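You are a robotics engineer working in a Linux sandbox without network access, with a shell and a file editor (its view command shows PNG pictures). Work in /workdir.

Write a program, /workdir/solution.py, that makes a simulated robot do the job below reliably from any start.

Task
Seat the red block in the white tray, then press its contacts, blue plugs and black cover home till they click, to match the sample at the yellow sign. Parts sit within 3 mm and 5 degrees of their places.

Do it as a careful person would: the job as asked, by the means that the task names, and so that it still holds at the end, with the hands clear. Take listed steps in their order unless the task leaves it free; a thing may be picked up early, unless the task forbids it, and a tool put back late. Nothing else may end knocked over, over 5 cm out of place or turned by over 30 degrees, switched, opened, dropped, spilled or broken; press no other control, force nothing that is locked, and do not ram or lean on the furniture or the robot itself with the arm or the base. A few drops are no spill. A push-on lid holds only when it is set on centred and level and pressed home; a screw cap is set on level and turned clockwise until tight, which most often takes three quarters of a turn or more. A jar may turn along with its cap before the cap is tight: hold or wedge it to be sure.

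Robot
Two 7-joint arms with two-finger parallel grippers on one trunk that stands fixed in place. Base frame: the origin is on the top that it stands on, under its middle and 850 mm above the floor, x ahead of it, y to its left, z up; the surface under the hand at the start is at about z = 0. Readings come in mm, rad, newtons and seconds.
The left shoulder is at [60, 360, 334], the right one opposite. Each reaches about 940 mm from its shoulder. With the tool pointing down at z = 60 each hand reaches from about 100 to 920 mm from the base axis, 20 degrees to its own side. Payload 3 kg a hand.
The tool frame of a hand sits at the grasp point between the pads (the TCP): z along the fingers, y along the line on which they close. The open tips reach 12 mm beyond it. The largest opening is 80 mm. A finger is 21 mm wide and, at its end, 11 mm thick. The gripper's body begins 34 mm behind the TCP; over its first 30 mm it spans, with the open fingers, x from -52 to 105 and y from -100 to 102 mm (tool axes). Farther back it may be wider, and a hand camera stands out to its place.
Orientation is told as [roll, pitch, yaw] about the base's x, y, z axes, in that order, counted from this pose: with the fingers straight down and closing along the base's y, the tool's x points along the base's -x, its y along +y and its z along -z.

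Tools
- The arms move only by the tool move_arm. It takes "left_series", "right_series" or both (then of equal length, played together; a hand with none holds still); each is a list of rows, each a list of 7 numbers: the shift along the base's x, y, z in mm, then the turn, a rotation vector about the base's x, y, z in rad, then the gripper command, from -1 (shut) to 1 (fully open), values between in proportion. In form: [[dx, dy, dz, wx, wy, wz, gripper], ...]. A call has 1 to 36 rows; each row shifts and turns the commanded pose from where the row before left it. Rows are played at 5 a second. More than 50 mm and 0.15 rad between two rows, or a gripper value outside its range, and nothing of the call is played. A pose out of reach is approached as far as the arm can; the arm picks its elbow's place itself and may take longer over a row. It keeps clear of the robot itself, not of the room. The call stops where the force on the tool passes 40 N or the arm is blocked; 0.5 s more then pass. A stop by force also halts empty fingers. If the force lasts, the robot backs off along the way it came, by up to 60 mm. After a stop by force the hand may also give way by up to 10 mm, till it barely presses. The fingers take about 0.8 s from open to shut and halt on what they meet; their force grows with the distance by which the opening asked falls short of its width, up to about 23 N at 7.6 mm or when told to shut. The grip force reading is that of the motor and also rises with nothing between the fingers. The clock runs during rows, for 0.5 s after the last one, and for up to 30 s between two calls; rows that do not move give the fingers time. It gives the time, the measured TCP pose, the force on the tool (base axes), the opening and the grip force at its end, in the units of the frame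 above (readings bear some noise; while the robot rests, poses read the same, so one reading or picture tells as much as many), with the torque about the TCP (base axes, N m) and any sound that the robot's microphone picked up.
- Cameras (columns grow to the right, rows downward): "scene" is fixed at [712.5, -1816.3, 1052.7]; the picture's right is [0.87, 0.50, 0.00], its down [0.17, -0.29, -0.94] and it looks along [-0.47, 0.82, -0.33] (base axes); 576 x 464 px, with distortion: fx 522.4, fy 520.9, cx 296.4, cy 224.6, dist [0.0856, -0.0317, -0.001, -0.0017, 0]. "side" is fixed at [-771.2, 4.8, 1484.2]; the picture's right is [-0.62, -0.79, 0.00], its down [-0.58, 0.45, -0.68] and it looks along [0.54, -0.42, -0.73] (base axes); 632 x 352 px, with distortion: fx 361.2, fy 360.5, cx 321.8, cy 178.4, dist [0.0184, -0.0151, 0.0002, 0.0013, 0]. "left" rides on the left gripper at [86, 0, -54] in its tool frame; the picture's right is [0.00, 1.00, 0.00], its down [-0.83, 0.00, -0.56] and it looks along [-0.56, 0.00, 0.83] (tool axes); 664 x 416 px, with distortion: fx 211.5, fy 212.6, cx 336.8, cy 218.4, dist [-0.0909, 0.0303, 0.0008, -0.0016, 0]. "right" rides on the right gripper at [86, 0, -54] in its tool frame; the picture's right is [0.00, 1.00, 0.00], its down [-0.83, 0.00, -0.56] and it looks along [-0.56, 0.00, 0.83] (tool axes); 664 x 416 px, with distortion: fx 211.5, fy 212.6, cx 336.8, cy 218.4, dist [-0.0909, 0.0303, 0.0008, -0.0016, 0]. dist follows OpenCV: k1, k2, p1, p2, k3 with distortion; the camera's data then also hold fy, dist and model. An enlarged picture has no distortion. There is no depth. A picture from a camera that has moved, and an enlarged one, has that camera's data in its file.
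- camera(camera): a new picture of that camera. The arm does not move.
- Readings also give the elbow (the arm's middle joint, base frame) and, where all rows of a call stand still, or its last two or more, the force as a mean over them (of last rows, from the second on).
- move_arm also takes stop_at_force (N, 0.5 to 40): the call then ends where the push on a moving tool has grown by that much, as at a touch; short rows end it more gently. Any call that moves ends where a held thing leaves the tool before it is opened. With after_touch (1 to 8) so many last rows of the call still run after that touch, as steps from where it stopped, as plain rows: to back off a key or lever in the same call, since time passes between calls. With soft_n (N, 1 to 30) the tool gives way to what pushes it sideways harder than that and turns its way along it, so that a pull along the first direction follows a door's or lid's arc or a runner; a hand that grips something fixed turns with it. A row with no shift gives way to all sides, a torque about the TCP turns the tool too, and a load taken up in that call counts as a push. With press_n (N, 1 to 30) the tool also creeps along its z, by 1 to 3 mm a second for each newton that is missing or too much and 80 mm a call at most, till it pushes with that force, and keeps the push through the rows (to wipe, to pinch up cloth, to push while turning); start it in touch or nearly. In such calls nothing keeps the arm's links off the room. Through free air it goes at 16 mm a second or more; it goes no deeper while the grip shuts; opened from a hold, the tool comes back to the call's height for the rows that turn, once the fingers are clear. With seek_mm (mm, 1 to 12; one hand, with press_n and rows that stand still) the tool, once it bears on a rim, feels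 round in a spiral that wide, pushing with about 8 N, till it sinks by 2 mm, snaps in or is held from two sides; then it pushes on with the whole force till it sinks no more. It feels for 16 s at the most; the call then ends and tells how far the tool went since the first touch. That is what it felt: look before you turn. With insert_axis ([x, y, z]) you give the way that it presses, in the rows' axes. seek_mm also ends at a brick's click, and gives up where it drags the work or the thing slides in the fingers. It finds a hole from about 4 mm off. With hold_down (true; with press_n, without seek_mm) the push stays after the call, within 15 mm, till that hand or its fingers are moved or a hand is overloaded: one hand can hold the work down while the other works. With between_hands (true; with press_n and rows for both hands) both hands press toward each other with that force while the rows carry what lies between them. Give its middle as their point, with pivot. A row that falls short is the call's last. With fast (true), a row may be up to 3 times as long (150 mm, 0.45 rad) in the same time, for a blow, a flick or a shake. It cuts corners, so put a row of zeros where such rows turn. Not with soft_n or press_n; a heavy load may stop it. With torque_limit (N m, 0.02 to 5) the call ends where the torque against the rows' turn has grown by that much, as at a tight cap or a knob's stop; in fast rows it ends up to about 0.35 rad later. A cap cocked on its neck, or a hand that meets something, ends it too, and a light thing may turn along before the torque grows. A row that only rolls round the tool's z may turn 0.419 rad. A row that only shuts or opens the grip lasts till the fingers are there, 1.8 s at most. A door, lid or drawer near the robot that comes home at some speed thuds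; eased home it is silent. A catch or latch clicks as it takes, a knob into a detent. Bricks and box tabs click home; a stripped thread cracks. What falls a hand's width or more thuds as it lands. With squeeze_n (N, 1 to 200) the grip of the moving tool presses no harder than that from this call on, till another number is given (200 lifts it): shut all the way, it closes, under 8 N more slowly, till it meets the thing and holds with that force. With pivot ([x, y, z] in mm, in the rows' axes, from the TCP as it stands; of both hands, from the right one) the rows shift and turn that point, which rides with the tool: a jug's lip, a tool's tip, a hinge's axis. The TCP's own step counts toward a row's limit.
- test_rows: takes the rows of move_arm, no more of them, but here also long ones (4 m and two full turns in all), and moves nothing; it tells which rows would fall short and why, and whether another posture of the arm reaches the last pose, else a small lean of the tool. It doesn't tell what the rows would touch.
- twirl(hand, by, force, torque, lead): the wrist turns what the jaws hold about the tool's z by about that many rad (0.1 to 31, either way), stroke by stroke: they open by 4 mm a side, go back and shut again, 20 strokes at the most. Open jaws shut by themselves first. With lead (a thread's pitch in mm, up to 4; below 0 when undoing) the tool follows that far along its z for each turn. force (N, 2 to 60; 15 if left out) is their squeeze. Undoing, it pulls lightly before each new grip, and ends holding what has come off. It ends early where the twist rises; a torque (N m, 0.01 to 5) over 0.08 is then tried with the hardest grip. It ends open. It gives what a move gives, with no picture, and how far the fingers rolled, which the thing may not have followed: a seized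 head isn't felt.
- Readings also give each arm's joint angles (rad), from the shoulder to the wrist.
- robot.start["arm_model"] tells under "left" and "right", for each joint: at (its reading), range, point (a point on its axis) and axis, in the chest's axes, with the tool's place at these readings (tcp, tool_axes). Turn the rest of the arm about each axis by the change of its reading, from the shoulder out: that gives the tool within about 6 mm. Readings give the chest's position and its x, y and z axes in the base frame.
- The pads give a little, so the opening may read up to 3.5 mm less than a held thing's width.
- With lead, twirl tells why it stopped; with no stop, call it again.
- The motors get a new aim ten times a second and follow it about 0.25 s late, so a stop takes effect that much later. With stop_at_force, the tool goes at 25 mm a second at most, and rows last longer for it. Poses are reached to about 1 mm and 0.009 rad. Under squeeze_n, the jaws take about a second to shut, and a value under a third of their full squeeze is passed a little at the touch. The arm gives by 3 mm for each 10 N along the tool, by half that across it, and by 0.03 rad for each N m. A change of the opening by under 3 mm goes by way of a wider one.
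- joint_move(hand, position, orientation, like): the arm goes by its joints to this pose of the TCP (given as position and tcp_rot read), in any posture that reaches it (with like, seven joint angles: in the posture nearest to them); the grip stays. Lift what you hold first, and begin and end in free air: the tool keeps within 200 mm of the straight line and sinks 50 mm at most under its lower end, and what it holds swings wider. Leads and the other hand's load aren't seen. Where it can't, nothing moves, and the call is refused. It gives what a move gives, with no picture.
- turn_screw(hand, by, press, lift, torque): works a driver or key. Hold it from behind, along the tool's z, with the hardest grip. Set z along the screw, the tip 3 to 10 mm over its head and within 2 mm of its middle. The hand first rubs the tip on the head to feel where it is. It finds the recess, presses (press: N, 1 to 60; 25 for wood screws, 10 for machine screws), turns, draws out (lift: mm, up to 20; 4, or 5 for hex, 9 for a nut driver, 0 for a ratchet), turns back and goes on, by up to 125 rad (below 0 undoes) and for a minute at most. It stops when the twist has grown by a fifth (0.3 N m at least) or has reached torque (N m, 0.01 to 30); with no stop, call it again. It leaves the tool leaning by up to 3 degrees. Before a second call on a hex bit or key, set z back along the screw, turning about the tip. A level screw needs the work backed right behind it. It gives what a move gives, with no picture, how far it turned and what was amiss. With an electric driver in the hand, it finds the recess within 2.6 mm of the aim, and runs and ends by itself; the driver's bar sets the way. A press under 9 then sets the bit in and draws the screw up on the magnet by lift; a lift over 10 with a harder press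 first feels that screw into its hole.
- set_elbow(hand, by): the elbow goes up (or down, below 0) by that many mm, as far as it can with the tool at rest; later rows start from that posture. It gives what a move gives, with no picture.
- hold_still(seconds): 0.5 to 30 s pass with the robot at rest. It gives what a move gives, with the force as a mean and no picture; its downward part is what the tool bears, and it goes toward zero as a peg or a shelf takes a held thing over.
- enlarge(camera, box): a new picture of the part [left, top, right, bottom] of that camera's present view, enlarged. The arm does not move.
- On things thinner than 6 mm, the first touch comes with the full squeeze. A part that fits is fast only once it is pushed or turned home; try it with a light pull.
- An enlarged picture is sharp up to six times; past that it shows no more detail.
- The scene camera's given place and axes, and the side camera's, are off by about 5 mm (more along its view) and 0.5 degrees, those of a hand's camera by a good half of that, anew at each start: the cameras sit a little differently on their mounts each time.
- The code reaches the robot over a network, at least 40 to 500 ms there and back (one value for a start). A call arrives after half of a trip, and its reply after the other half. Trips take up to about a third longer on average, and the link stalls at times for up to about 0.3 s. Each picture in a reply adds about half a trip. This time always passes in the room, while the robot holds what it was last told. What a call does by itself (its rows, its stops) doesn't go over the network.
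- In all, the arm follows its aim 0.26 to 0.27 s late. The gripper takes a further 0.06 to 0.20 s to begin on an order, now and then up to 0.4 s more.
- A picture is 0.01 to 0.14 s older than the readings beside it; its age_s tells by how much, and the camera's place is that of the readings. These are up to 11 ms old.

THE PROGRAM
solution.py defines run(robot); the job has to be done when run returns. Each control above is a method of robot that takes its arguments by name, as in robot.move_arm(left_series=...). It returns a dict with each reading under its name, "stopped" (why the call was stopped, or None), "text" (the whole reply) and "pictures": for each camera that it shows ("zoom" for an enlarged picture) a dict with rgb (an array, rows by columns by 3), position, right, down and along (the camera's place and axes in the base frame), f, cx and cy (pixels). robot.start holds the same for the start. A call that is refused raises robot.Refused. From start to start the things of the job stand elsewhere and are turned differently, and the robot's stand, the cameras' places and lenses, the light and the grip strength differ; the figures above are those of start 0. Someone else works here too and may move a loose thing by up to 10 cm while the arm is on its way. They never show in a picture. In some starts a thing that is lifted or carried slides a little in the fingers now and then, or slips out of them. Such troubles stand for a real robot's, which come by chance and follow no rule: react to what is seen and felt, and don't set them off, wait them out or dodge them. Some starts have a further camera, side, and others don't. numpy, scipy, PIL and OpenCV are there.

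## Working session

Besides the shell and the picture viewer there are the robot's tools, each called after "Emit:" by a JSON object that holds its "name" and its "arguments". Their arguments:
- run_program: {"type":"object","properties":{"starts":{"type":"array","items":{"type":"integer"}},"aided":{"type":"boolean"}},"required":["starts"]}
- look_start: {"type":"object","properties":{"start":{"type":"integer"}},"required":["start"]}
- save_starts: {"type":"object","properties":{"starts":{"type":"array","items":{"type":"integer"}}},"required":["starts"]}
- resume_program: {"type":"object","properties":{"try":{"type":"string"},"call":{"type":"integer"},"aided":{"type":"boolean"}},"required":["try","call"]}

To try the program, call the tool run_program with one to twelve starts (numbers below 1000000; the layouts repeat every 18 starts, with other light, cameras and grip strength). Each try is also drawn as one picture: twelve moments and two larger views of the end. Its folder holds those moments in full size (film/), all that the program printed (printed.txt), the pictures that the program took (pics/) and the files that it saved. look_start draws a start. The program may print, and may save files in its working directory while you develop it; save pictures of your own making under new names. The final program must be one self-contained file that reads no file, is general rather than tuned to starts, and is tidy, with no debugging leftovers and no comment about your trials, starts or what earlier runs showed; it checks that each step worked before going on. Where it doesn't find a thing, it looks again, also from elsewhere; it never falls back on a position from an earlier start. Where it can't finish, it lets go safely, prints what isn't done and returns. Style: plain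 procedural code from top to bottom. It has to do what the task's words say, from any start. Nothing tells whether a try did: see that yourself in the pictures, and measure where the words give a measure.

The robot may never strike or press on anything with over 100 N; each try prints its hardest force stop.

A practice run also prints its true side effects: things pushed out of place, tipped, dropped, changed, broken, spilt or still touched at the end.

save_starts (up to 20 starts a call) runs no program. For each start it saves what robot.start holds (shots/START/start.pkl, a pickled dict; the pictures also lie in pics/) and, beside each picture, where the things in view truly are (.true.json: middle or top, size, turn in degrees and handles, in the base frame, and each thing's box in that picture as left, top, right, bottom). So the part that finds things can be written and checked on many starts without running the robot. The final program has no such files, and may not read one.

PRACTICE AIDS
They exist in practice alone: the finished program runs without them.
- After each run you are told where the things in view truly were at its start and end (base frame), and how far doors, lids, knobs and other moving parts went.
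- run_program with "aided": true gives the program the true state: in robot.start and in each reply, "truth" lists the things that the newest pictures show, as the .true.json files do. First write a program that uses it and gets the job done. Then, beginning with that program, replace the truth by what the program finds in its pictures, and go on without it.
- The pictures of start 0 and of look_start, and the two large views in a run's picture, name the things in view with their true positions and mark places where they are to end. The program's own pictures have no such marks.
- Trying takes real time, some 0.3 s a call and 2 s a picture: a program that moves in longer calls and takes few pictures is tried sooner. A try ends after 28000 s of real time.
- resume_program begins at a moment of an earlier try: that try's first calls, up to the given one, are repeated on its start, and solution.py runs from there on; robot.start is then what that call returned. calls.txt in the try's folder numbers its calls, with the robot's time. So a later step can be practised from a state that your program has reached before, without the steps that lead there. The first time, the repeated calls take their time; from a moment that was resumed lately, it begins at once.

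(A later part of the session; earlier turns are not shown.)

```bash
cd /workdir && sed -n 330,700p src/f_skills.py
```

```text
    if not travel(cell, taker, grip_pose(130), [grip_pose(0)]):
        raise Trouble("the hands could not meet")
    pics, outline = [], np.concatenate([corners(body, 15.0) for body in thing_boxes(load.name, thing)])
    for back, aside in ((70, 50), (45, 0)):
        move(cell, taker, shifted(grip_pose(back), aside * EX))
        pics.append(photograph(cell, taker, outline))
    screens, spread = finger_boxes(tool_pose(cell, giver), load.width), (3, 3, 3, 6, 6, 2 if lean else 0.01)
    thing = fit(pics, model_of(load.name), thing, spread, (4, 3, 2, 1, 0.7), screens)
    try:
        if move(cell, taker, grip_pose(0), 8.0, stop_at_force=4.0):
            raise Trouble("the hands touched each other")
        close_on(cell, taker, load.name, thing, load.home)
    except Trouble:
        move(cell, taker, grip_pose(130))
        raise
    release(cell, giver, 12.0)
    nudge(cell, giver, -90 * tool_pose(cell, giver)[1][:, 2])
    use_hand(cell, taker)
    return taker


# ---------------------------------------------------------------- assembling

def hold(cell, name):
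    """Gives the hand that holds this thing by its top side, after fetching it and turning it upright if need be."""
    hand = next(iter(cell.load), None) or (fetch_pin if name in PIN_LENGTH else fetch_part)(cell, name)
    return hand if cell.load[hand].pose[1][2, 2] < -0.5 else hand_over(cell, hand)


def aim(cell, hand, target):
    """The tool pose that brings the load to the target pose."""
    return compose(target, inverse(cell.load[hand].pose))


def lower(cell, hand, goal, step, force):
    """Lowers the tool towards the goal till it meets this force, and gives the height that is left."""
    move(cell, hand, shifted(goal, -0.4 * force * EZ * (force > 5)), step, stop_at_force=force)
    return tool_pose(cell, hand)[0][2] - goal[0][2]


def refit_base(cell, pic, name):
    """Measures the tray, or the block in it, once more."""
    screens, model, known, best = boxes_of(seated_pins(cell)), model_of(name), cell.parts[name], 0.4
    for by in sorted(ground_grid((0, 0), 4, 4, 0.0).reshape(-1, 3), key=np.linalg.norm):
        pose = fit([pic], model, shifted(known, by), (3, 3, 0.1, 0.01, 0.01, 2), (2.5, 1.5, 1, 0.6, 0.5), screens)
        score = quality([pic], model, pose, screens)
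        if score > best:
            best = score
            note_part(cell, name, pose)
        if best > 0.55:
            break
    if cell.parts[name] is known and not cell.base_doubted:
        cell.base_doubted = True
        survey(cell)
        raise Trouble("the tray is no longer where it was")
    cell.base_doubted = False


def aim_for(cell, pose, yaws):
    """Notes the seats that the next load is meant for: this pose, turned by any of these angles."""
    cell.seats = [compose(pose, flat_pose(0, 0, 0, yaw)) for yaw in yaws]


def bring_over(cell, hand, base, height):
    """Carries the block or the cover over its seat, measures both, and gives the pose of the seat."""
    use_hand(cell, hand)
    outline = model_of(base)(cell.parts[base], None)[0]
    options = [(0.0, hand, aim(cell, hand, shifted(seat, 9 * EZ)), 58) for seat in cell.seats]
    for _, tool, _ in ranked(cell, options, cell.parts[base], -1.0):
        looks = [shifted(tool, turn(angle) @ [aside, 0, 60]) for aside in (30, 55, 80, 105) for angle in range(0, 360, 30)]
        looks.sort(key=lambda pose: -min(0.8, in_sight(cell, hand, pose, outline).mean()) + 0.2 * strain(hand, pose) ** 4
                   + np.linalg.norm(pose[0] - tool[0]) / 1000)
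        if any(travel(cell, hand, pose, [shifted(tool, 40 * EZ), tool]) for pose in looks[:12]):
            break
    else:
        put_down(cell, hand)
        raise Trouble("its seat is out of reach with this grip")
    yaw = 180 * (compose(tool, cell.load[hand].pose)[1][:, 0] @ cell.parts[base][1][:, 0] < 0)
    refit_base(cell, photograph(cell, hand, around(cell.parts[base], 76, 48, 24, 24)), base)
    seat = compose(cell.parts[base], flat_pose(0, 0, height, yaw))
    if not travel(cell, hand, aim(cell, hand, shifted(seat, 50 * EZ))):
        raise Trouble("the hand did not get there")
    measure_load(cell, hand)
    return seat


def feel_in(cell, hand, width, force):
    """Feels round for the opening with the load bearing on its rim, and pushes the load in."""
    play(cell, hand, [cell.aimed[hand]] * 2, press_n=force, seek_mm=width, insert_axis=[0.0, 0.0, -1.0])


def height_over(cell, hand, pose):
    return load_pose(cell, hand)[0][2] - pose[0][2]


def seat_block(cell):
    """Sets the block into the tray's pocket, key dot to key dot, and checks that it sits flat.

    If it meets the rim it is lifted and tried a little to one side, since sliding it would drag the tray along.
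    """
    aim_for(cell, shifted(cell.parts["tray"], POCKET_FLOOR * EZ), [0])
    hand = hold(cell, "block")
    cell.vacated.append(cell.load[hand].home)
    seat = bring_over(cell, hand, "tray", POCKET_FLOOR)
    for x, y in ((0, 0), (1, 1), (-1, -1), (1, -1), (-1, 1), (0, 1.6), (0, -1.6), (1.6, 0), (-1.6, 0), (0, 0)):
        goal = aim(cell, hand, compose(seat, flat_pose(x, y, 0, 0)))
        lower(cell, hand, shifted(goal, 13 * EZ), 8.0, 5.0)
        if all(lower(cell, hand, goal, 2.0, force) > 3.5 for force in (7.0, 9.0)):
            measure_load(cell, hand)
        if height_over(cell, hand, seat) < 3.5:
            break
    else:
        feel_in(cell, hand, 3.0, 6.0)
    if height_over(cell, hand, seat) > 3.5:
        raise Trouble("it did not go into the pocket")
    left_at = cell.parts["block"] = load_pose(cell, hand)
    release(cell, hand, 9.0)
    pics = inspect(cell, place(left_at, [0, 0, 26]), around(left_at, 80, 56, 9, 24))
    guesses = [left_at, seat] + [pose for _, pose in part_guesses(pics, "block", seat, 80, 2)] if pics else []
    found = best_part(pics, "block", guesses, (3, 3, 3, 3, 3, 3), ())
    if found is None or np.abs(place(found, HOLES) - place(seat, HOLES))[:, 2].max() > 2.5:
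        cell.lost = cell.parts.pop("block")[0]
        raise Trouble("it does not sit flat in the tray")
    cell.joined = True
    note_part(cell, "block", flat_pose(*found[0][:2], seat[0][2], heading(found[1][:, 0])))


def clear_cover(cell):
    """Moves the cover to the place that the block has left, if it lies on something or pins would bar taking it later."""
    later = SimpleNamespace(**dict(vars(cell), seated=dict(enumerate(cell.pattern))))
    if not cell.load:
        while "cover" not in cell.parts:
            search(cell)
        pose = cell.parts["cover"]
        if pose[0][2] < 2.5 and easy_to_take(SimpleNamespace(**dict(vars(later), pins=[])), "cover", pose):
            return
    aim_for(cell, flat_pose(*cell.vacated[0][:2], 0, 0), range(0, 360, 45))
    hand = hold(cell, "cover")
    cover, options = shape_of(thing_boxes("cover", ORIGIN), 6.0), []
    for x, y, yaw in itertools.product((0, -15, 15), (0, -15, 15), range(0, 360, 15)):
        goal = flat_pose(*cell.vacated[0][:2] + [x, y], 0, yaw)
        room = gap(cover, goal, obstacles(cell))
        if room > 5:
            options.append((np.hypot(x, y) / 10 + max(0, 25 - room) / 4, hand, aim(cell, hand, goal), 68))
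    found = any(travel(cell, hand, shifted(tool, 45 * EZ), [tool]) for _, tool, _ in ranked(later, options, None))
    if found:
        cell.parts["cover"] = set_down(cell, hand)
    else:
        put_down(cell, hand)


def line_up_pin(cell, hand, hole):
    """Brings the pin over its hole, measures the block, and gives the tool's pose with the pin seated."""
    use_hand(cell, hand)
    aim_for(cell, hole_pose(cell, hole, -SHANK), range(0, 360, 15))
    options = [(0.0, hand, aim(cell, hand, seat), 13) for seat in cell.seats]
    choices = ranked(cell, options, cell.parts["block"], -1.5)
    if not any(travel(cell, hand, shifted(tool, 56 * EZ), [tool]) for _, tool, _ in choices):
        put_down(cell, hand)
        raise Trouble("its hole is out of reach with this grip")
    refit_base(cell, photograph(cell, hand, around(cell.parts["block"], 56, 29, 24, 24)), "block")
    return aim(cell, hand, (hole_pose(cell, hole, -SHANK)[0], upright(load_pose(cell, hand), np.zeros(3))[1]))


def press(cell, hand, top, opening, force):
    """Presses down with the fingertips at this pose, and gives the height at which they came to rest above it."""
    cell.opening[hand] = opening
    for tool in sorted((compose(top, tool_at(12 * EZ, yaw)) for yaw in (0, 180)), key=lambda pose: strain(hand, pose)):
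        if travel(cell, hand, shifted(tool, 25 * EZ), [tool]):
            height = lower(cell, hand, tool, 2.0, force)
            nudge(cell, hand, 35 * EZ)
            return height
    raise Trouble("it is out of reach for pressing")


def seat_pin(cell, hole, kind):
    """Pushes a pin of this kind into this hole of the block till it clicks."""
    if hole in cell.seated:
        return press_pin(cell, cell.hand, hole)
    aim_for(cell, hole_pose(cell, hole, -SHANK), range(0, 360, 45))
    hand = hold(cell, kind)
    tool, clicks = line_up_pin(cell, hand, hole), cell.clicks
    lower(cell, hand, shifted(tool, 22 * EZ), 8.0, 4.0)
    left = lower(cell, hand, shifted(tool, 9 * EZ), 2.0, 7.0) + 9
    if cell.clicks == clicks and left > SHANK - 3:
        feel_in(cell, hand, 5.0, 12.0)
        tool = cell.aimed[hand][0] * [1, 1, 0] + tool[0] * EZ, tool[1]
        left = cell.aimed[hand][0][2] - tool[0][2]
    if cell.clicks == clicks and left < SHANK - 3:
        left = lower(cell, hand, shifted(tool, -2 * EZ), 2.5, 16.0)
    if cell.clicks == clicks and left > 10:
        nudge(cell, hand, 40 * EZ)
        cell.misses += 1
        if cell.misses % 2 == 0:
            put_down(cell, hand)
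        raise Trouble("it did not go into its hole")
    release(cell, hand, 6.0)
    cell.seated[hole] = kind
    nudge(cell, hand, 40 * EZ)
    if cell.clicks == clicks:
        press_pin(cell, hand, hole)


def press_pin(cell, hand, hole):
    """Presses a pin that is in its hole home with the shut fingers."""
    clicks = cell.clicks
    head = hole_pose(cell, hole, PIN_LENGTH[cell.seated[hole]] - SHANK)
    height = press(cell, hand, head, 0.0, 22.0)
    if height < -4:
        del cell.seated[hole]
        cell.lost = head[0]
        raise Trouble("it is not in its hole")
    if cell.clicks == clicks and height > 1.2:
        raise Trouble("it did not click home")


def seat_cover(cell):
    """Lays the cover over the pins, presses it home and checks that it sits flat."""
    if not cell.covered:
        aim_for(cell, shifted(cell.parts["tray"], COVER_SEAT * EZ), [0, 180])
        hand = hold(cell, "cover")
        seat = bring_over(cell, hand, "block", COVER_SEAT - POCKET_FLOOR)
        lower(cell, hand, aim(cell, hand, shifted(seat, 40 * EZ)), 8.0, 5.0)
        if all(lower(cell, hand, aim(cell, hand, shifted(seat, 10 * EZ)), 2.5, force) > 7 for force in (4.0, 9.0)):
            nudge(cell, hand, 30 * EZ)
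            raise Trouble("it did not go over the pins")
        release(cell, hand, 9.0)
        cell.parts["cover"], cell.covered = seat, True
        nudge(cell, hand, 35 * EZ)
    seat, clicks = cell.parts["cover"], cell.clicks
    for x in (0, -30, 30):
        height = press(cell, cell.hand, compose(seat, flat_pose(x, 0, SIZE["cover"][2], 0)), 38.0, 30.0)
        if cell.clicks > clicks and height < 1.5:
            break
    pics = inspect(cell, place(seat, [0, 0, 22]), around(seat, 76, 48, -4, 37))
    found = best_part(pics, "cover", [seat], (3, 3, 3, 3, 3, 3), boxes_of(seated_pins(cell))) if pics else None
    if found is None or np.abs(place(found, HOLES) - place(seat, HOLES)).max() > 2.0:
        raise Trouble("it does not sit flat on the block")


def set_down(cell, hand):
    """Lowers the load till it touches, lets it go and gives its pose."""
    nudge(cell, hand, -(load_pose(cell, hand)[0][2] + 2) * EZ, 3.0, stop_at_force=3.5)
    pose = load_pose(cell, hand)
    release(cell, hand, 12.0)
    return pose


def put_down(cell, hand):
    """Sets the load down where it was taken from, or else where the hand is."""
    load, pose = cell.load[hand], load_pose(cell, hand)
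    if load.pose[1][2, 2] > -0.5:
        goal = tool_at([*load.home[:2], HOVER_HEIGHT], heading(load.home - SHOULDER[hand]) + EASY_YAW[hand])
    else:
        goal = aim(cell, hand, (load.home + 15 * EZ, upright(pose, np.zeros(3))[1]))
    travel(cell, hand, goal)
    cell.lost = set_down(cell, hand)[0]


# ---------------------------------------------------------------- the job

def attempt(cell, what, step, *arguments):
    """Runs a step and tells whether it worked."""
    try:
        step(cell, *arguments)
        return True
    except (Trouble, cell.robot.Refused, LookupError, ValueError, cv2.error) as trouble:
        print(f"{what}: {trouble}")
        return False


def persist(cell, what, step, *arguments):
    """Tries a step till it works, a few times at the most, and tells whether it did. The hands end empty."""
    done = any(attempt(cell, what, step, *arguments) for _ in range(6))
    for hand in list(cell.load):
        attempt(cell, "letting go", put_down, hand)
    return done


def check_left_camera(cell):
    """The job goes on even if this fails; the right hand is then used wherever it can be."""
    persist(cell, "checking the left camera", calibrate, "left")


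def make_room(cell):
    """The job goes on even if the cover could not be moved aside."""
    persist(cell, "moving the cover aside", clear_cover)


def run(robot):
    cell = SimpleNamespace(
        # the robot and its cameras
        robot=robot, now={}, aimed={}, opening={hand: 80.0 for hand in SHOULDER}, hand="right", load={}, clicks=0,
        mount={}, photos={hand: 0 for hand in SHOULDER}, correction={},
        # what has been seen
        area=None, outskirts=[], parts={}, pins=[], pattern=[], lost=None, base_doubted=False,
        # what has been attempted
        checks={hand: 0 for hand in SHOULDER}, surveys=0, searches=0, tried=[], in_vain=[], grips=[], misses=0,
        # how far the job has come
        seats=[], vacated=[], joined=False, seated={}, covered=False)
    note(cell, robot.start)
    for hand in SHOULDER:
        cell.aimed[hand] = tool_pose(cell, hand)
        note_mount(cell, hand, robot.start["pictures"][hand])
    undone = ["the whole job"]
    if all(persist(cell, "looking", step) for step in (get_bearings, check_left_camera, survey, read_sample)):
        pins = [(f"{kind} pin {hole + 1}", seat_pin, hole, kind) for hole, kind in enumerate(cell.pattern)]
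        stages = [[("block", seat_block)], [("room for the cover", make_room)], [pin for pin in pins if pin[3] != "blue"],
                  [pin for pin in pins if pin[3] == "blue"], [("cover", seat_cover)]]
        for stage in stages:
            for _ in range(2):
                stage[:] = [step for step in stage if not persist(cell, *step)]
            if stage:
                break
        undone = [step[0] for stage in stages for step in stage]
    for hand in SHOULDER:
        persist(cell, "clearing the hands", rest, hand)
    print("Not done: " + ", ".join(undone) if undone else "Done.")
```

Emit:
{"name": "run_program", "arguments": {"starts": [8001,8010,8017,8020,8022,8024,8027,8029], "aided": true}}

```text
start 8001: the program ran to its end; ended at 602 s after 361 calls; force stops 0; side effects: none; picture: runs/045_start8001/film.png
truly, at the start (base frame, mm): white tray middle [469.0, 75.0, 12.0], turned 146.0 degrees; red block middle [571.0, -37.0, 12.0], turned -136.0 degrees; silver contact middle [408.0, -139.0, 21.0], turned -84.0 degrees; gold contact middle [382.0, -67.0, 21.0], turned 33.0 degrees; silver contact middle [452.0, -119.0, 21.0], turned 159.0 degrees; blue plug middle [257.0, 38.0, 19.0], turned 78.0 degrees; blue plug middle [275.0, 69.0, 19.0], turned -30.0 degrees; silver contact middle [406.0, -93.0, 21.0], turned 111.0 degrees; silver contact middle [330.0, -94.0, 21.0], turned 50.0 degrees; gold contact middle [347.0, 123.0, 21.0], turned -62.0 degrees; black cover middle [383.0, 217.0, 10.0], turned -46.0 degrees; hopper lid middle [574.0, -434.0, 140.0], turned to -0.0 degrees (shut 0.0, open 112.0); backlight button middle [688.0, -420.0, 34.0], slid to -0.0 (shut 0.0, open 4.0); straight pin middle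 [486.0, -536.0, 110.0], turned 21.0 degrees; bent pin middle [455.0, -521.0, 110.0], turned 45.0 degrees; straight pin middle [474.0, -532.0, 110.0], turned 63.0 degrees
truly, at the end (base frame, mm): white tray middle [469.0, 75.0, 12.0], turned 146.0 degrees; red block middle [469.0, 76.0, 27.0], turned 146.0 degrees; silver contact middle [472.0, 59.0, 44.0], turned -145.0 degrees; gold contact middle [486.0, 79.0, 44.0], turned 90.0 degrees; silver contact middle [507.0, 65.0, 44.0], turned 165.0 degrees; blue plug middle [493.0, 44.0, 42.0], turned 74.0 degrees; blue plug middle [445.0, 107.0, 42.0], turned -64.0 degrees; silver contact middle [465.0, 93.0, 44.0], turned 120.0 degrees; silver contact middle [451.0, 73.0, 44.0], turned 61.0 degrees; gold contact middle [431.0, 87.0, 44.0], turned -65.0 degrees; black cover middle [469.0, 76.0, 40.0], turned -35.0 degrees; hopper lid middle [574.0, -434.0, 140.0], turned to -0.0 degrees (shut 0.0, open 112.0); backlight button middle [688.0, -420.0, 34.0], slid to -0.0 (shut 0.0, open 4.0)
truly, parts that move: hopper lid turns from 0 (shut) to 112 (open) degrees: -0 at the start, -0 to -0 on the way, -0 at the end; backlight button slides from 0 (shut) to 4 (open) mm: -0 at the start, -0 to -0 on the way, -0 at the end
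173 DROP silver row 5 of 9 [418.2 -13.6 106. ]
174 silver pin 1: it slipped out of the fingers
206 DROP silver row 1 of 8 [ 452.8 -118.3   97.8]
207 silver pin 1: it slipped out of the fingers
240 DROP silver row 5 of 9 [465.1 -43.1 103.6]
241 silver pin 1: it slipped out of the fingers
602 Done.
real 1386 cpu 199 pics 87 clicks 9

start 8010: the program ran to its end; ended at 638 s after 379 calls; force stops 0; side effects: none; picture: runs/045_start8010/film.png
truly, at the start (base frame, mm): white tray middle [415.0, 71.0, 12.0], turned -27.0 degrees; red block middle [563.0, -60.0, 12.0], turned -141.0 degrees; silver contact middle [505.0, -178.0, 21.0], turned 174.0 degrees; silver contact middle [478.0, -161.0, 21.0], turned 143.0 degrees; silver contact middle [401.0, -129.0, 21.0], turned 100.0 degrees; black cover middle [306.0, 226.0, 10.0], turned -55.0 degrees; hopper lid middle [539.0, -470.0, 140.0], turned to -0.0 degrees (shut 0.0, open 112.0); backlight button middle [653.0, -455.0, 34.0], slid to -0.0 (shut 0.0, open 4.0); contact rack middle [357.0, -25.0, 10.0], turned 135.0 degrees
truly, at the end (base frame, mm): white tray middle [415.0, 71.0, 12.0], turned -27.0 degrees; red block middle [415.0, 71.0, 27.0], turned -27.0 degrees; silver contact middle [432.0, 77.0, 44.0], turned -134.0 degrees; gold contact middle [399.0, 66.0, 44.0], turned 144.0 degrees; silver contact middle [376.0, 77.0, 44.0], turned -176.0 degrees; blue plug middle [443.0, 43.0, 42.0], turned -104.0 degrees; blue plug middle [388.0, 99.0, 42.0], turned -112.0 degrees; silver contact middle [410.0, 88.0, 44.0], turned 96.0 degrees; silver contact middle [421.0, 55.0, 44.0], turned -177.0 degrees; gold contact middle [455.0, 66.0, 44.0], turned -16.0 degrees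; black cover middle [415.0, 71.0, 40.0], turned -27.0 degrees; hopper lid middle [539.0, -470.0, 140.0], turned to -0.0 degrees (shut 0.0, open 112.0); backlight button middle [653.0, -455.0, 34.0], slid to -0.0 (shut 0.0, open 4.0)
truly, parts that move: hopper lid turns from 0 (shut) to 112 (open) degrees: -0 at the start, -0 to -0 on the way, -0 at the end; backlight button slides from 0 (shut) to 4 (open) mm: -0 at the start, -0 to -0 on the way, -0 at the end
125 DROP block row 7 of 21 [549.2  -4.3 135.4]
126 block: it slipped out of the fingers
337 DROP silver row 7 of 9 [438.7  18.3 110.8]
338 silver pin 3: it slipped out of the fingers
370 silver pin 3: it slipped out of the fingers
638 Done.
real 1455 cpu 247 pics 88 clicks 9

start 8017: the program ran to its end; ended at 1128 s after 548 calls; force stops 0; side effects: none; picture: runs/045_start8017/film.png
truly, at the start (base frame, mm): white tray middle [524.0, -23.0, 12.0], turned 122.0 degrees; red block middle [635.0, -147.0, 12.0], turned 13.0 degrees; silver contact middle [459.0, -191.0, 21.0], turned -90.0 degrees; gold contact middle [441.0, -60.0, 21.0], turned -73.0 degrees; silver contact middle [483.0, -95.0, 21.0], turned 18.0 degrees; blue plug middle [378.0, 50.0, 19.0], turned -143.0 degrees; silver contact middle [406.0, -139.0, 21.0], turned 75.0 degrees; black cover middle [355.0, 130.0, 10.0], turned 75.0 degrees; hopper lid middle [574.0, -505.0, 140.0], turned to -0.0 degrees (shut 0.0, open 112.0); backlight button middle [688.0, -490.0, 34.0], slid to -0.0 (shut 0.0, open 4.0); bent pin middle [455.0, -591.0, 110.0], turned 45.0 degrees; straight pin middle [486.0, -607.0, 110.0], turned 21.0 degrees; straight pin middle [450.0, -603.0, 110.0], turned 100.0 degrees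; straight pin middle [469.0, -616.0, 110.0], turned -177.0 degrees; straight pin middle [443.0, -607.0, 110.0], turned 100.0 degrees; straight pin middle [469.0, -620.0, 110.0], turned -180.0 degrees
truly, at the end (base frame, mm): white tray middle [524.0, -23.0, 12.0], turned 122.0 degrees; red block middle [524.0, -23.0, 27.0], turned 122.0 degrees; silver contact middle [555.0, -48.0, 44.0], turned -87.0 degrees; gold contact middle [542.0, -27.0, 44.0], turned -10.0 degrees; silver contact middle [507.0, -19.0, 44.0], turned -143.0 degrees; blue plug middle [515.0, 16.0, 42.0], turned 88.0 degrees; blue plug middle [533.0, -61.0, 42.0], turned -132.0 degrees; silver contact middle [528.0, -6.0, 44.0], turned 122.0 degrees; silver contact middle [520.0, -40.0, 44.0], turned -151.0 degrees; gold contact middle [494.0, 2.0, 44.0], turned -128.0 degrees; black cover middle [524.0, -23.0, 40.0], turned -58.0 degrees; hopper lid middle [574.0, -505.0, 140.0], turned to -0.0 degrees (shut 0.0, open 112.0); backlight button middle [688.0, -490.0, 34.0], slid to -0.0 (shut 0.0, open 4.0)
truly, parts that move: hopper lid turns from 0 (shut) to 112 (open) degrees: -0 at the start, -0 to -0 on the way, -0 at the end; backlight button slides from 0 (shut) to 4 (open) mm: -0 at the start, -0 to -0 on the way, -0 at the end
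135 block: it slipped out of the fingers
335 silver pin 3: there was no room to take it
478 DROP gold row 4 of 10 [371.7 -35.6 107.6]
479 gold pin 8: it slipped out of the fingers
651 DROP cover row 9 of 14 [505.4 -88.9 109.1]
652 cover: it slipped out of the fingers
955 cover: the fingers did not close on it
998 cover: there was no room to take it
1021 DROP cover row 2 of 17 [ 536.6 -156.7   85.6]
1022 cover: it slipped out of the fingers
1128 Done.
real 2475 cpu 633 pics 135 clicks 9

start 8020: the program ran to its end; ended at 487 s after 294 calls; force stops 0; side effects: none; picture: runs/045_start8020/film.png
truly, at the start (base frame, mm): white tray middle [486.0, 23.0, 12.0], turned -143.0 degrees; red block middle [578.0, -119.0, 12.0], turned 100.0 degrees; silver contact middle [425.0, -163.0, 21.0], turned 67.0 degrees; silver contact middle [414.0, -81.0, 25.0], turned 135.0 degrees; blue plug middle [213.0, 66.0, 19.0], turned -165.0 degrees; blue plug middle [407.0, 55.0, 19.0], turned 84.0 degrees; silver contact middle [328.0, -112.0, 21.0], turned 160.0 degrees; silver contact middle [308.0, -50.0, 21.0], turned 41.0 degrees; gold contact middle [435.0, 79.0, 21.0], turned -137.0 degrees; black cover middle [363.0, 144.0, 10.0], turned -126.0 degrees; hopper lid middle [539.0, -470.0, 140.0], turned to -0.0 degrees (shut 0.0, open 112.0); backlight button middle [653.0, -455.0, 34.0], slid to -0.0 (shut 0.0, open 4.0); bent pin middle [419.0, -556.0, 110.0], turned 45.0 degrees; straight pin middle [423.0, -571.0, 110.0], turned 73.0 degrees; straight pin middle [415.0, -567.0, 110.0], turned 100.0 degrees; straight pin middle [434.0, -581.0, 110.0], turned -177.0 degrees
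truly, at the end (base frame, mm): white tray middle [486.0, 23.0, 12.0], turned -143.0 degrees; red block middle [487.0, 22.0, 27.0], turned -143.0 degrees; silver contact middle [469.0, 25.0, 44.0], turned 77.0 degrees; gold contact middle [464.0, -10.0, 44.0], turned 97.0 degrees; silver contact middle [509.0, 55.0, 44.0], turned 142.0 degrees; blue plug middle [524.0, 35.0, 42.0], turned -143.0 degrees; blue plug middle [449.0, 10.0, 42.0], turned 40.0 degrees; silver contact middle [504.0, 20.0, 44.0], turned -151.0 degrees; silver contact middle [484.0, 5.0, 44.0], turned 16.0 degrees; gold contact middle [489.0, 40.0, 44.0], turned -130.0 degrees; black cover middle [487.0, 22.0, 40.0], turned -143.0 degrees; hopper lid middle [539.0, -470.0, 140.0], turned to -0.0 degrees (shut 0.0, open 112.0); backlight button middle [653.0, -455.0, 34.0], slid to -0.0 (shut 0.0, open 4.0)
truly, parts that move: hopper lid turns from 0 (shut) to 112 (open) degrees: -0 at the start, -0 to -0 on the way, -0 at the end; backlight button slides from 0 (shut) to 4 (open) mm: -0 at the start, -0 to -0 on the way, -0 at the end
134 DROP block row 13 of 19 [491.5  46.1  98.6]
135 block: it slipped out of the fingers
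487 Done.
real 1155 cpu 192 pics 69 clicks 9

start 8022: the program ran to its end; ended at 507 s after 313 calls; force stops 0; side effects: none; picture: runs/045_start8022/film.png
truly, at the start (base frame, mm): white tray middle [467.0, 36.0, 12.0], turned 139.0 degrees; red block middle [542.0, -104.0, 12.0], turned -125.0 degrees; silver contact middle [383.0, -191.0, 21.0], turned 150.0 degrees; silver contact middle [437.0, -36.0, 21.0], turned 76.0 degrees; blue plug middle [186.0, 105.0, 19.0], turned -72.0 degrees; blue plug middle [242.0, 7.0, 19.0], turned -9.0 degrees; silver contact middle [463.0, -64.0, 21.0], turned -175.0 degrees; silver contact middle [346.0, -102.0, 21.0], turned -75.0 degrees; black cover middle [337.0, 160.0, 10.0], turned -166.0 degrees; hopper lid middle [539.0, -470.0, 140.0], turned to -0.0 degrees (shut 0.0, open 112.0); backlight button middle [653.0, -455.0, 34.0], slid to -0.0 (shut 0.0, open 4.0); bent pin middle [419.0, -556.0, 110.0], turned 45.0 degrees; straight pin middle [439.0, -568.0, 110.0], turned 63.0 degrees; contact rack middle [357.0, -25.0, 10.0], turned 135.0 degrees; straight pin middle [430.0, -572.0, 110.0], turned 72.0 degrees; straight pin middle [415.0, -567.0, 110.0], turned 100.0 degrees
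truly, at the end (base frame, mm): white tray middle [467.0, 36.0, 12.0], turned 139.0 degrees; red block middle [467.0, 36.0, 27.0], turned 139.0 degrees; silver contact middle [468.0, 19.0, 44.0], turned 79.0 degrees; gold contact middle [484.0, 38.0, 44.0], turned 92.0 degrees; silver contact middle [465.0, 54.0, 44.0], turned 126.0 degrees; blue plug middle [447.0, 70.0, 42.0], turned -82.0 degrees; blue plug middle [487.0, 2.0, 42.0], turned 25.0 degrees; silver contact middle [503.0, 21.0, 44.0], turned -153.0 degrees; silver contact middle [449.0, 35.0, 44.0], turned -24.0 degrees; gold contact middle [430.0, 51.0, 44.0], turned 139.0 degrees; black cover middle [467.0, 36.0, 40.0], turned -40.0 degrees; hopper lid middle [539.0, -470.0, 140.0], turned to -0.0 degrees (shut 0.0, open 112.0); backlight button middle [653.0, -455.0, 34.0], slid to -0.0 (shut 0.0, open 4.0)
truly, parts that move: hopper lid turns from 0 (shut) to 112 (open) degrees: -0 at the start, -0 to -0 on the way, -0 at the end; backlight button slides from 0 (shut) to 4 (open) mm: -0 at the start, -0 to -0 on the way, -0 at the end
133 DROP block row 8 of 16 [488.7 -67.   93.2]
134 block: it slipped out of the fingers
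434 cover: it slipped out of the fingers
507 Done.
real 1203 cpu 162 pics 73 clicks 9

start 8024: the program ran to its end; ended at 743 s after 377 calls; force stops 0; side effects: none; picture: runs/045_start8024/film.png
truly, at the start (base frame, mm): white tray middle [464.0, 42.0, 12.0], turned 137.0 degrees; red block middle [555.0, -94.0, 12.0], turned -110.0 degrees; silver contact middle [341.0, -140.0, 21.0], turned 87.0 degrees; gold contact middle [415.0, -9.0, 21.0], turned -32.0 degrees; silver contact middle [344.0, -70.0, 21.0], turned -154.0 degrees; blue plug middle [225.0, -9.0, 19.0], turned 134.0 degrees; silver contact middle [445.0, -52.0, 21.0], turned -72.0 degrees; silver contact middle [293.0, -60.0, 21.0], turned 60.0 degrees; gold contact middle [375.0, 26.0, 21.0], turned -24.0 degrees; black cover middle [337.0, 136.0, 10.0], turned -61.0 degrees; hopper lid middle [539.0, -470.0, 140.0], turned to -0.0 degrees (shut 0.0, open 112.0); contact rack middle [357.0, -25.0, 10.0], turned 135.0 degrees; backlight button middle [653.0, -455.0, 34.0], slid to -0.0 (shut 0.0, open 4.0); straight pin middle [451.0, -572.0, 110.0], turned 21.0 degrees; straight pin middle [430.0, -572.0, 110.0], turned 72.0 degrees; straight pin middle [434.0, -581.0, 110.0], turned -177.0 degrees
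truly, at the end (base frame, mm): white tray middle [464.0, 42.0, 12.0], turned 137.0 degrees; red block middle [464.0, 43.0, 27.0], turned 137.0 degrees; silver contact middle [446.0, 42.0, 44.0], turned 133.0 degrees; gold contact middle [428.0, 59.0, 44.0], turned -30.0 degrees; silver contact middle [465.0, 25.0, 44.0], turned -171.0 degrees; blue plug middle [445.0, 78.0, 42.0], turned 166.0 degrees; blue plug middle [483.0, 8.0, 42.0], turned -72.0 degrees; silver contact middle [463.0, 60.0, 44.0], turned -10.0 degrees; silver contact middle [500.0, 26.0, 44.0], turned 47.0 degrees; gold contact middle [482.0, 43.0, 44.0], turned 64.0 degrees; black cover middle [464.0, 43.0, 40.0], turned -43.0 degrees; hopper lid middle [539.0, -470.0, 140.0], turned to -0.0 degrees (shut 0.0, open 112.0); backlight button middle [653.0, -455.0, 34.0], slid to -0.0 (shut 0.0, open 4.0)
truly, parts that move: hopper lid turns from 0 (shut) to 112 (open) degrees: -0 at the start, -0 to -0 on the way, -0 at the end; backlight button slides from 0 (shut) to 4 (open) mm: -0 at the start, -0 to -0 on the way, -0 at the end
290 DROP silver row 8 of 13 [417.8 -46.7 105.6]
292 silver pin 6: it slipped out of the fingers
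341 silver pin 6: there was no room to take it
606 DROP cover row 2 of 10 [338.1 135.9 136.2]
608 cover: it slipped out of the fingers
664 DROP cover row 3 of 7 [351.3  98.8  95.4]
666 cover: it slipped out of the fingers
743 Done.
real 1504 cpu 192 pics 86 clicks 9

start 8027: the program ran to its end; ended at 710 s after 375 calls; force stops 0; side effects: none; picture: runs/045_start8027/film.png
truly, at the start (base frame, mm): white tray middle [477.0, -71.0, 12.0], turned 135.0 degrees; red block middle [632.0, -219.0, 12.0], turned -179.0 degrees; silver contact middle [485.0, -210.0, 21.0], turned -84.0 degrees; gold contact middle [386.0, -201.0, 21.0], turned -110.0 degrees; silver contact middle [473.0, -159.0, 21.0], turned 44.0 degrees; blue plug middle [198.0, 10.0, 19.0], turned 18.0 degrees; blue plug middle [275.0, 51.0, 19.0], turned 22.0 degrees; silver contact middle [340.0, -159.0, 21.0], turned -148.0 degrees; silver contact middle [421.0, -112.0, 21.0], turned 25.0 degrees; gold contact middle [385.0, -76.0, 21.0], turned 132.0 degrees; black cover middle [378.0, 21.0, 10.0], turned -146.0 degrees; hopper lid middle [539.0, -540.0, 140.0], turned to -0.0 degrees (shut 0.0, open 112.0); backlight button middle [653.0, -526.0, 34.0], slid to -0.0 (shut 0.0, open 4.0); straight pin middle [451.0, -642.0, 110.0], turned 21.0 degrees; bent pin middle [419.0, -627.0, 110.0], turned 45.0 degrees; straight pin middle [439.0, -638.0, 110.0], turned 63.0 degrees
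truly, at the end (base frame, mm): white tray middle [477.0, -71.0, 12.0], turned 135.0 degrees; red block middle [477.0, -71.0, 27.0], turned 135.0 degrees; silver contact middle [459.0, -71.0, 44.0], turned -166.0 degrees; gold contact middle [495.0, -71.0, 44.0], turned -51.0 degrees; silver contact middle [477.0, -53.0, 44.0], turned 134.0 degrees; blue plug middle [495.0, -106.0, 42.0], turned -42.0 degrees; blue plug middle [459.0, -35.0, 42.0], turned 66.0 degrees; silver contact middle [513.0, -88.0, 44.0], turned -162.0 degrees; silver contact middle [477.0, -88.0, 44.0], turned 56.0 degrees; gold contact middle [442.0, -53.0, 44.0], turned -145.0 degrees; black cover middle [477.0, -71.0, 40.0], turned -45.0 degrees; hopper lid middle [539.0, -540.0, 140.0], turned to -0.0 degrees (shut 0.0, open 112.0); backlight button middle [653.0, -526.0, 34.0], slid to -0.0 (shut 0.0, open 4.0)
truly, parts that move: hopper lid turns from 0 (shut) to 112 (open) degrees: -0 at the start, -0 to -0 on the way, -0 at the end; backlight button slides from 0 (shut) to 4 (open) mm: -0 at the start, -0 to -0 on the way, -0 at the end
148 DROP block row 7 of 10 [ 491.8 -151.4   99.1]
149 block: it slipped out of the fingers
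330 DROP silver row 4 of 5 [476.6 -86.9 112.8]
331 silver pin 6: it slipped out of the fingers
368 DROP silver row 5 of 6 [476.6 -86.9 110.3]
370 silver pin 6: it slipped out of the fingers
452 silver pin 7: there was no room to take it
710 Done.
real 1556 cpu 190 pics 86 clicks 9

start 8029: the program ran to its end; ended at 661 s after 405 calls; force stops 0; side effects: none; picture: runs/045_start8029/film.png
truly, at the start (base frame, mm): white tray middle [491.0, -1.0, 12.0], turned 114.0 degrees; red block middle [571.0, -137.0, 12.0], turned -131.0 degrees; silver contact middle [436.0, -154.0, 21.0], turned -136.0 degrees; gold contact middle [388.0, 56.0, 21.0], turned -79.0 degrees; silver contact middle [283.0, -126.0, 21.0], turned 35.0 degrees; blue plug middle [264.0, 0.0, 19.0], turned -1.0 degrees; blue plug middle [218.0, -68.0, 19.0], turned 19.0 degrees; silver contact middle [379.0, -122.0, 21.0], turned 56.0 degrees; silver contact middle [310.0, -26.0, 21.0], turned 38.0 degrees; gold contact middle [331.0, 66.0, 21.0], turned -34.0 degrees; black cover middle [332.0, 140.0, 10.0], turned -135.0 degrees; hopper lid middle [539.0, -470.0, 140.0], turned to -0.0 degrees (shut 0.0, open 112.0); backlight button middle [653.0, -455.0, 34.0], slid to -0.0 (shut 0.0, open 4.0); contact rack middle [357.0, -25.0, 10.0], turned 135.0 degrees
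truly, at the end (base frame, mm): white tray middle [491.0, -1.0, 12.0], turned 114.0 degrees; red block middle [491.0, -1.0, 27.0], turned 114.0 degrees; silver contact middle [475.0, 6.0, 44.0], turned -83.0 degrees; gold contact middle [508.0, -7.0, 44.0], turned -99.0 degrees; silver contact middle [518.0, -30.0, 44.0], turned 30.0 degrees; blue plug middle [487.0, 39.0, 42.0], turned -67.0 degrees; blue plug middle [496.0, -40.0, 42.0], turned -21.0 degrees; silver contact middle [485.0, -17.0, 44.0], turned -23.0 degrees; silver contact middle [498.0, 16.0, 44.0], turned 102.0 degrees; gold contact middle [465.0, 28.0, 44.0], turned -15.0 degrees; black cover middle [491.0, -1.0, 40.0], turned -66.0 degrees; hopper lid middle [539.0, -470.0, 140.0], turned to -0.0 degrees (shut 0.0, open 112.0); backlight button middle [653.0, -455.0, 34.0], slid to -0.0 (shut 0.0, open 4.0)
truly, parts that move: hopper lid turns from 0 (shut) to 112 (open) degrees: -0 at the start, -0 to -0 on the way, -0 at the end; backlight button slides from 0 (shut) to 4 (open) mm: -0 at the start, -0 to -0 on the way, -0 at the end
181 DROP silver row 3 of 7 [ 458.7 -123.5  109.1]
182 silver pin 1: it slipped out of the fingers
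389 DROP silver row 2 of 9 [ 434.5 -151.1  114.9]
390 silver pin 7: it slipped out of the fingers
505 DROP gold row 1 of 7 [330.3  66.1  97. ]
506 gold pin 8: it slipped out of the fingers
661 Done.
real 1592 cpu 244 pics 98 clicks 9
```

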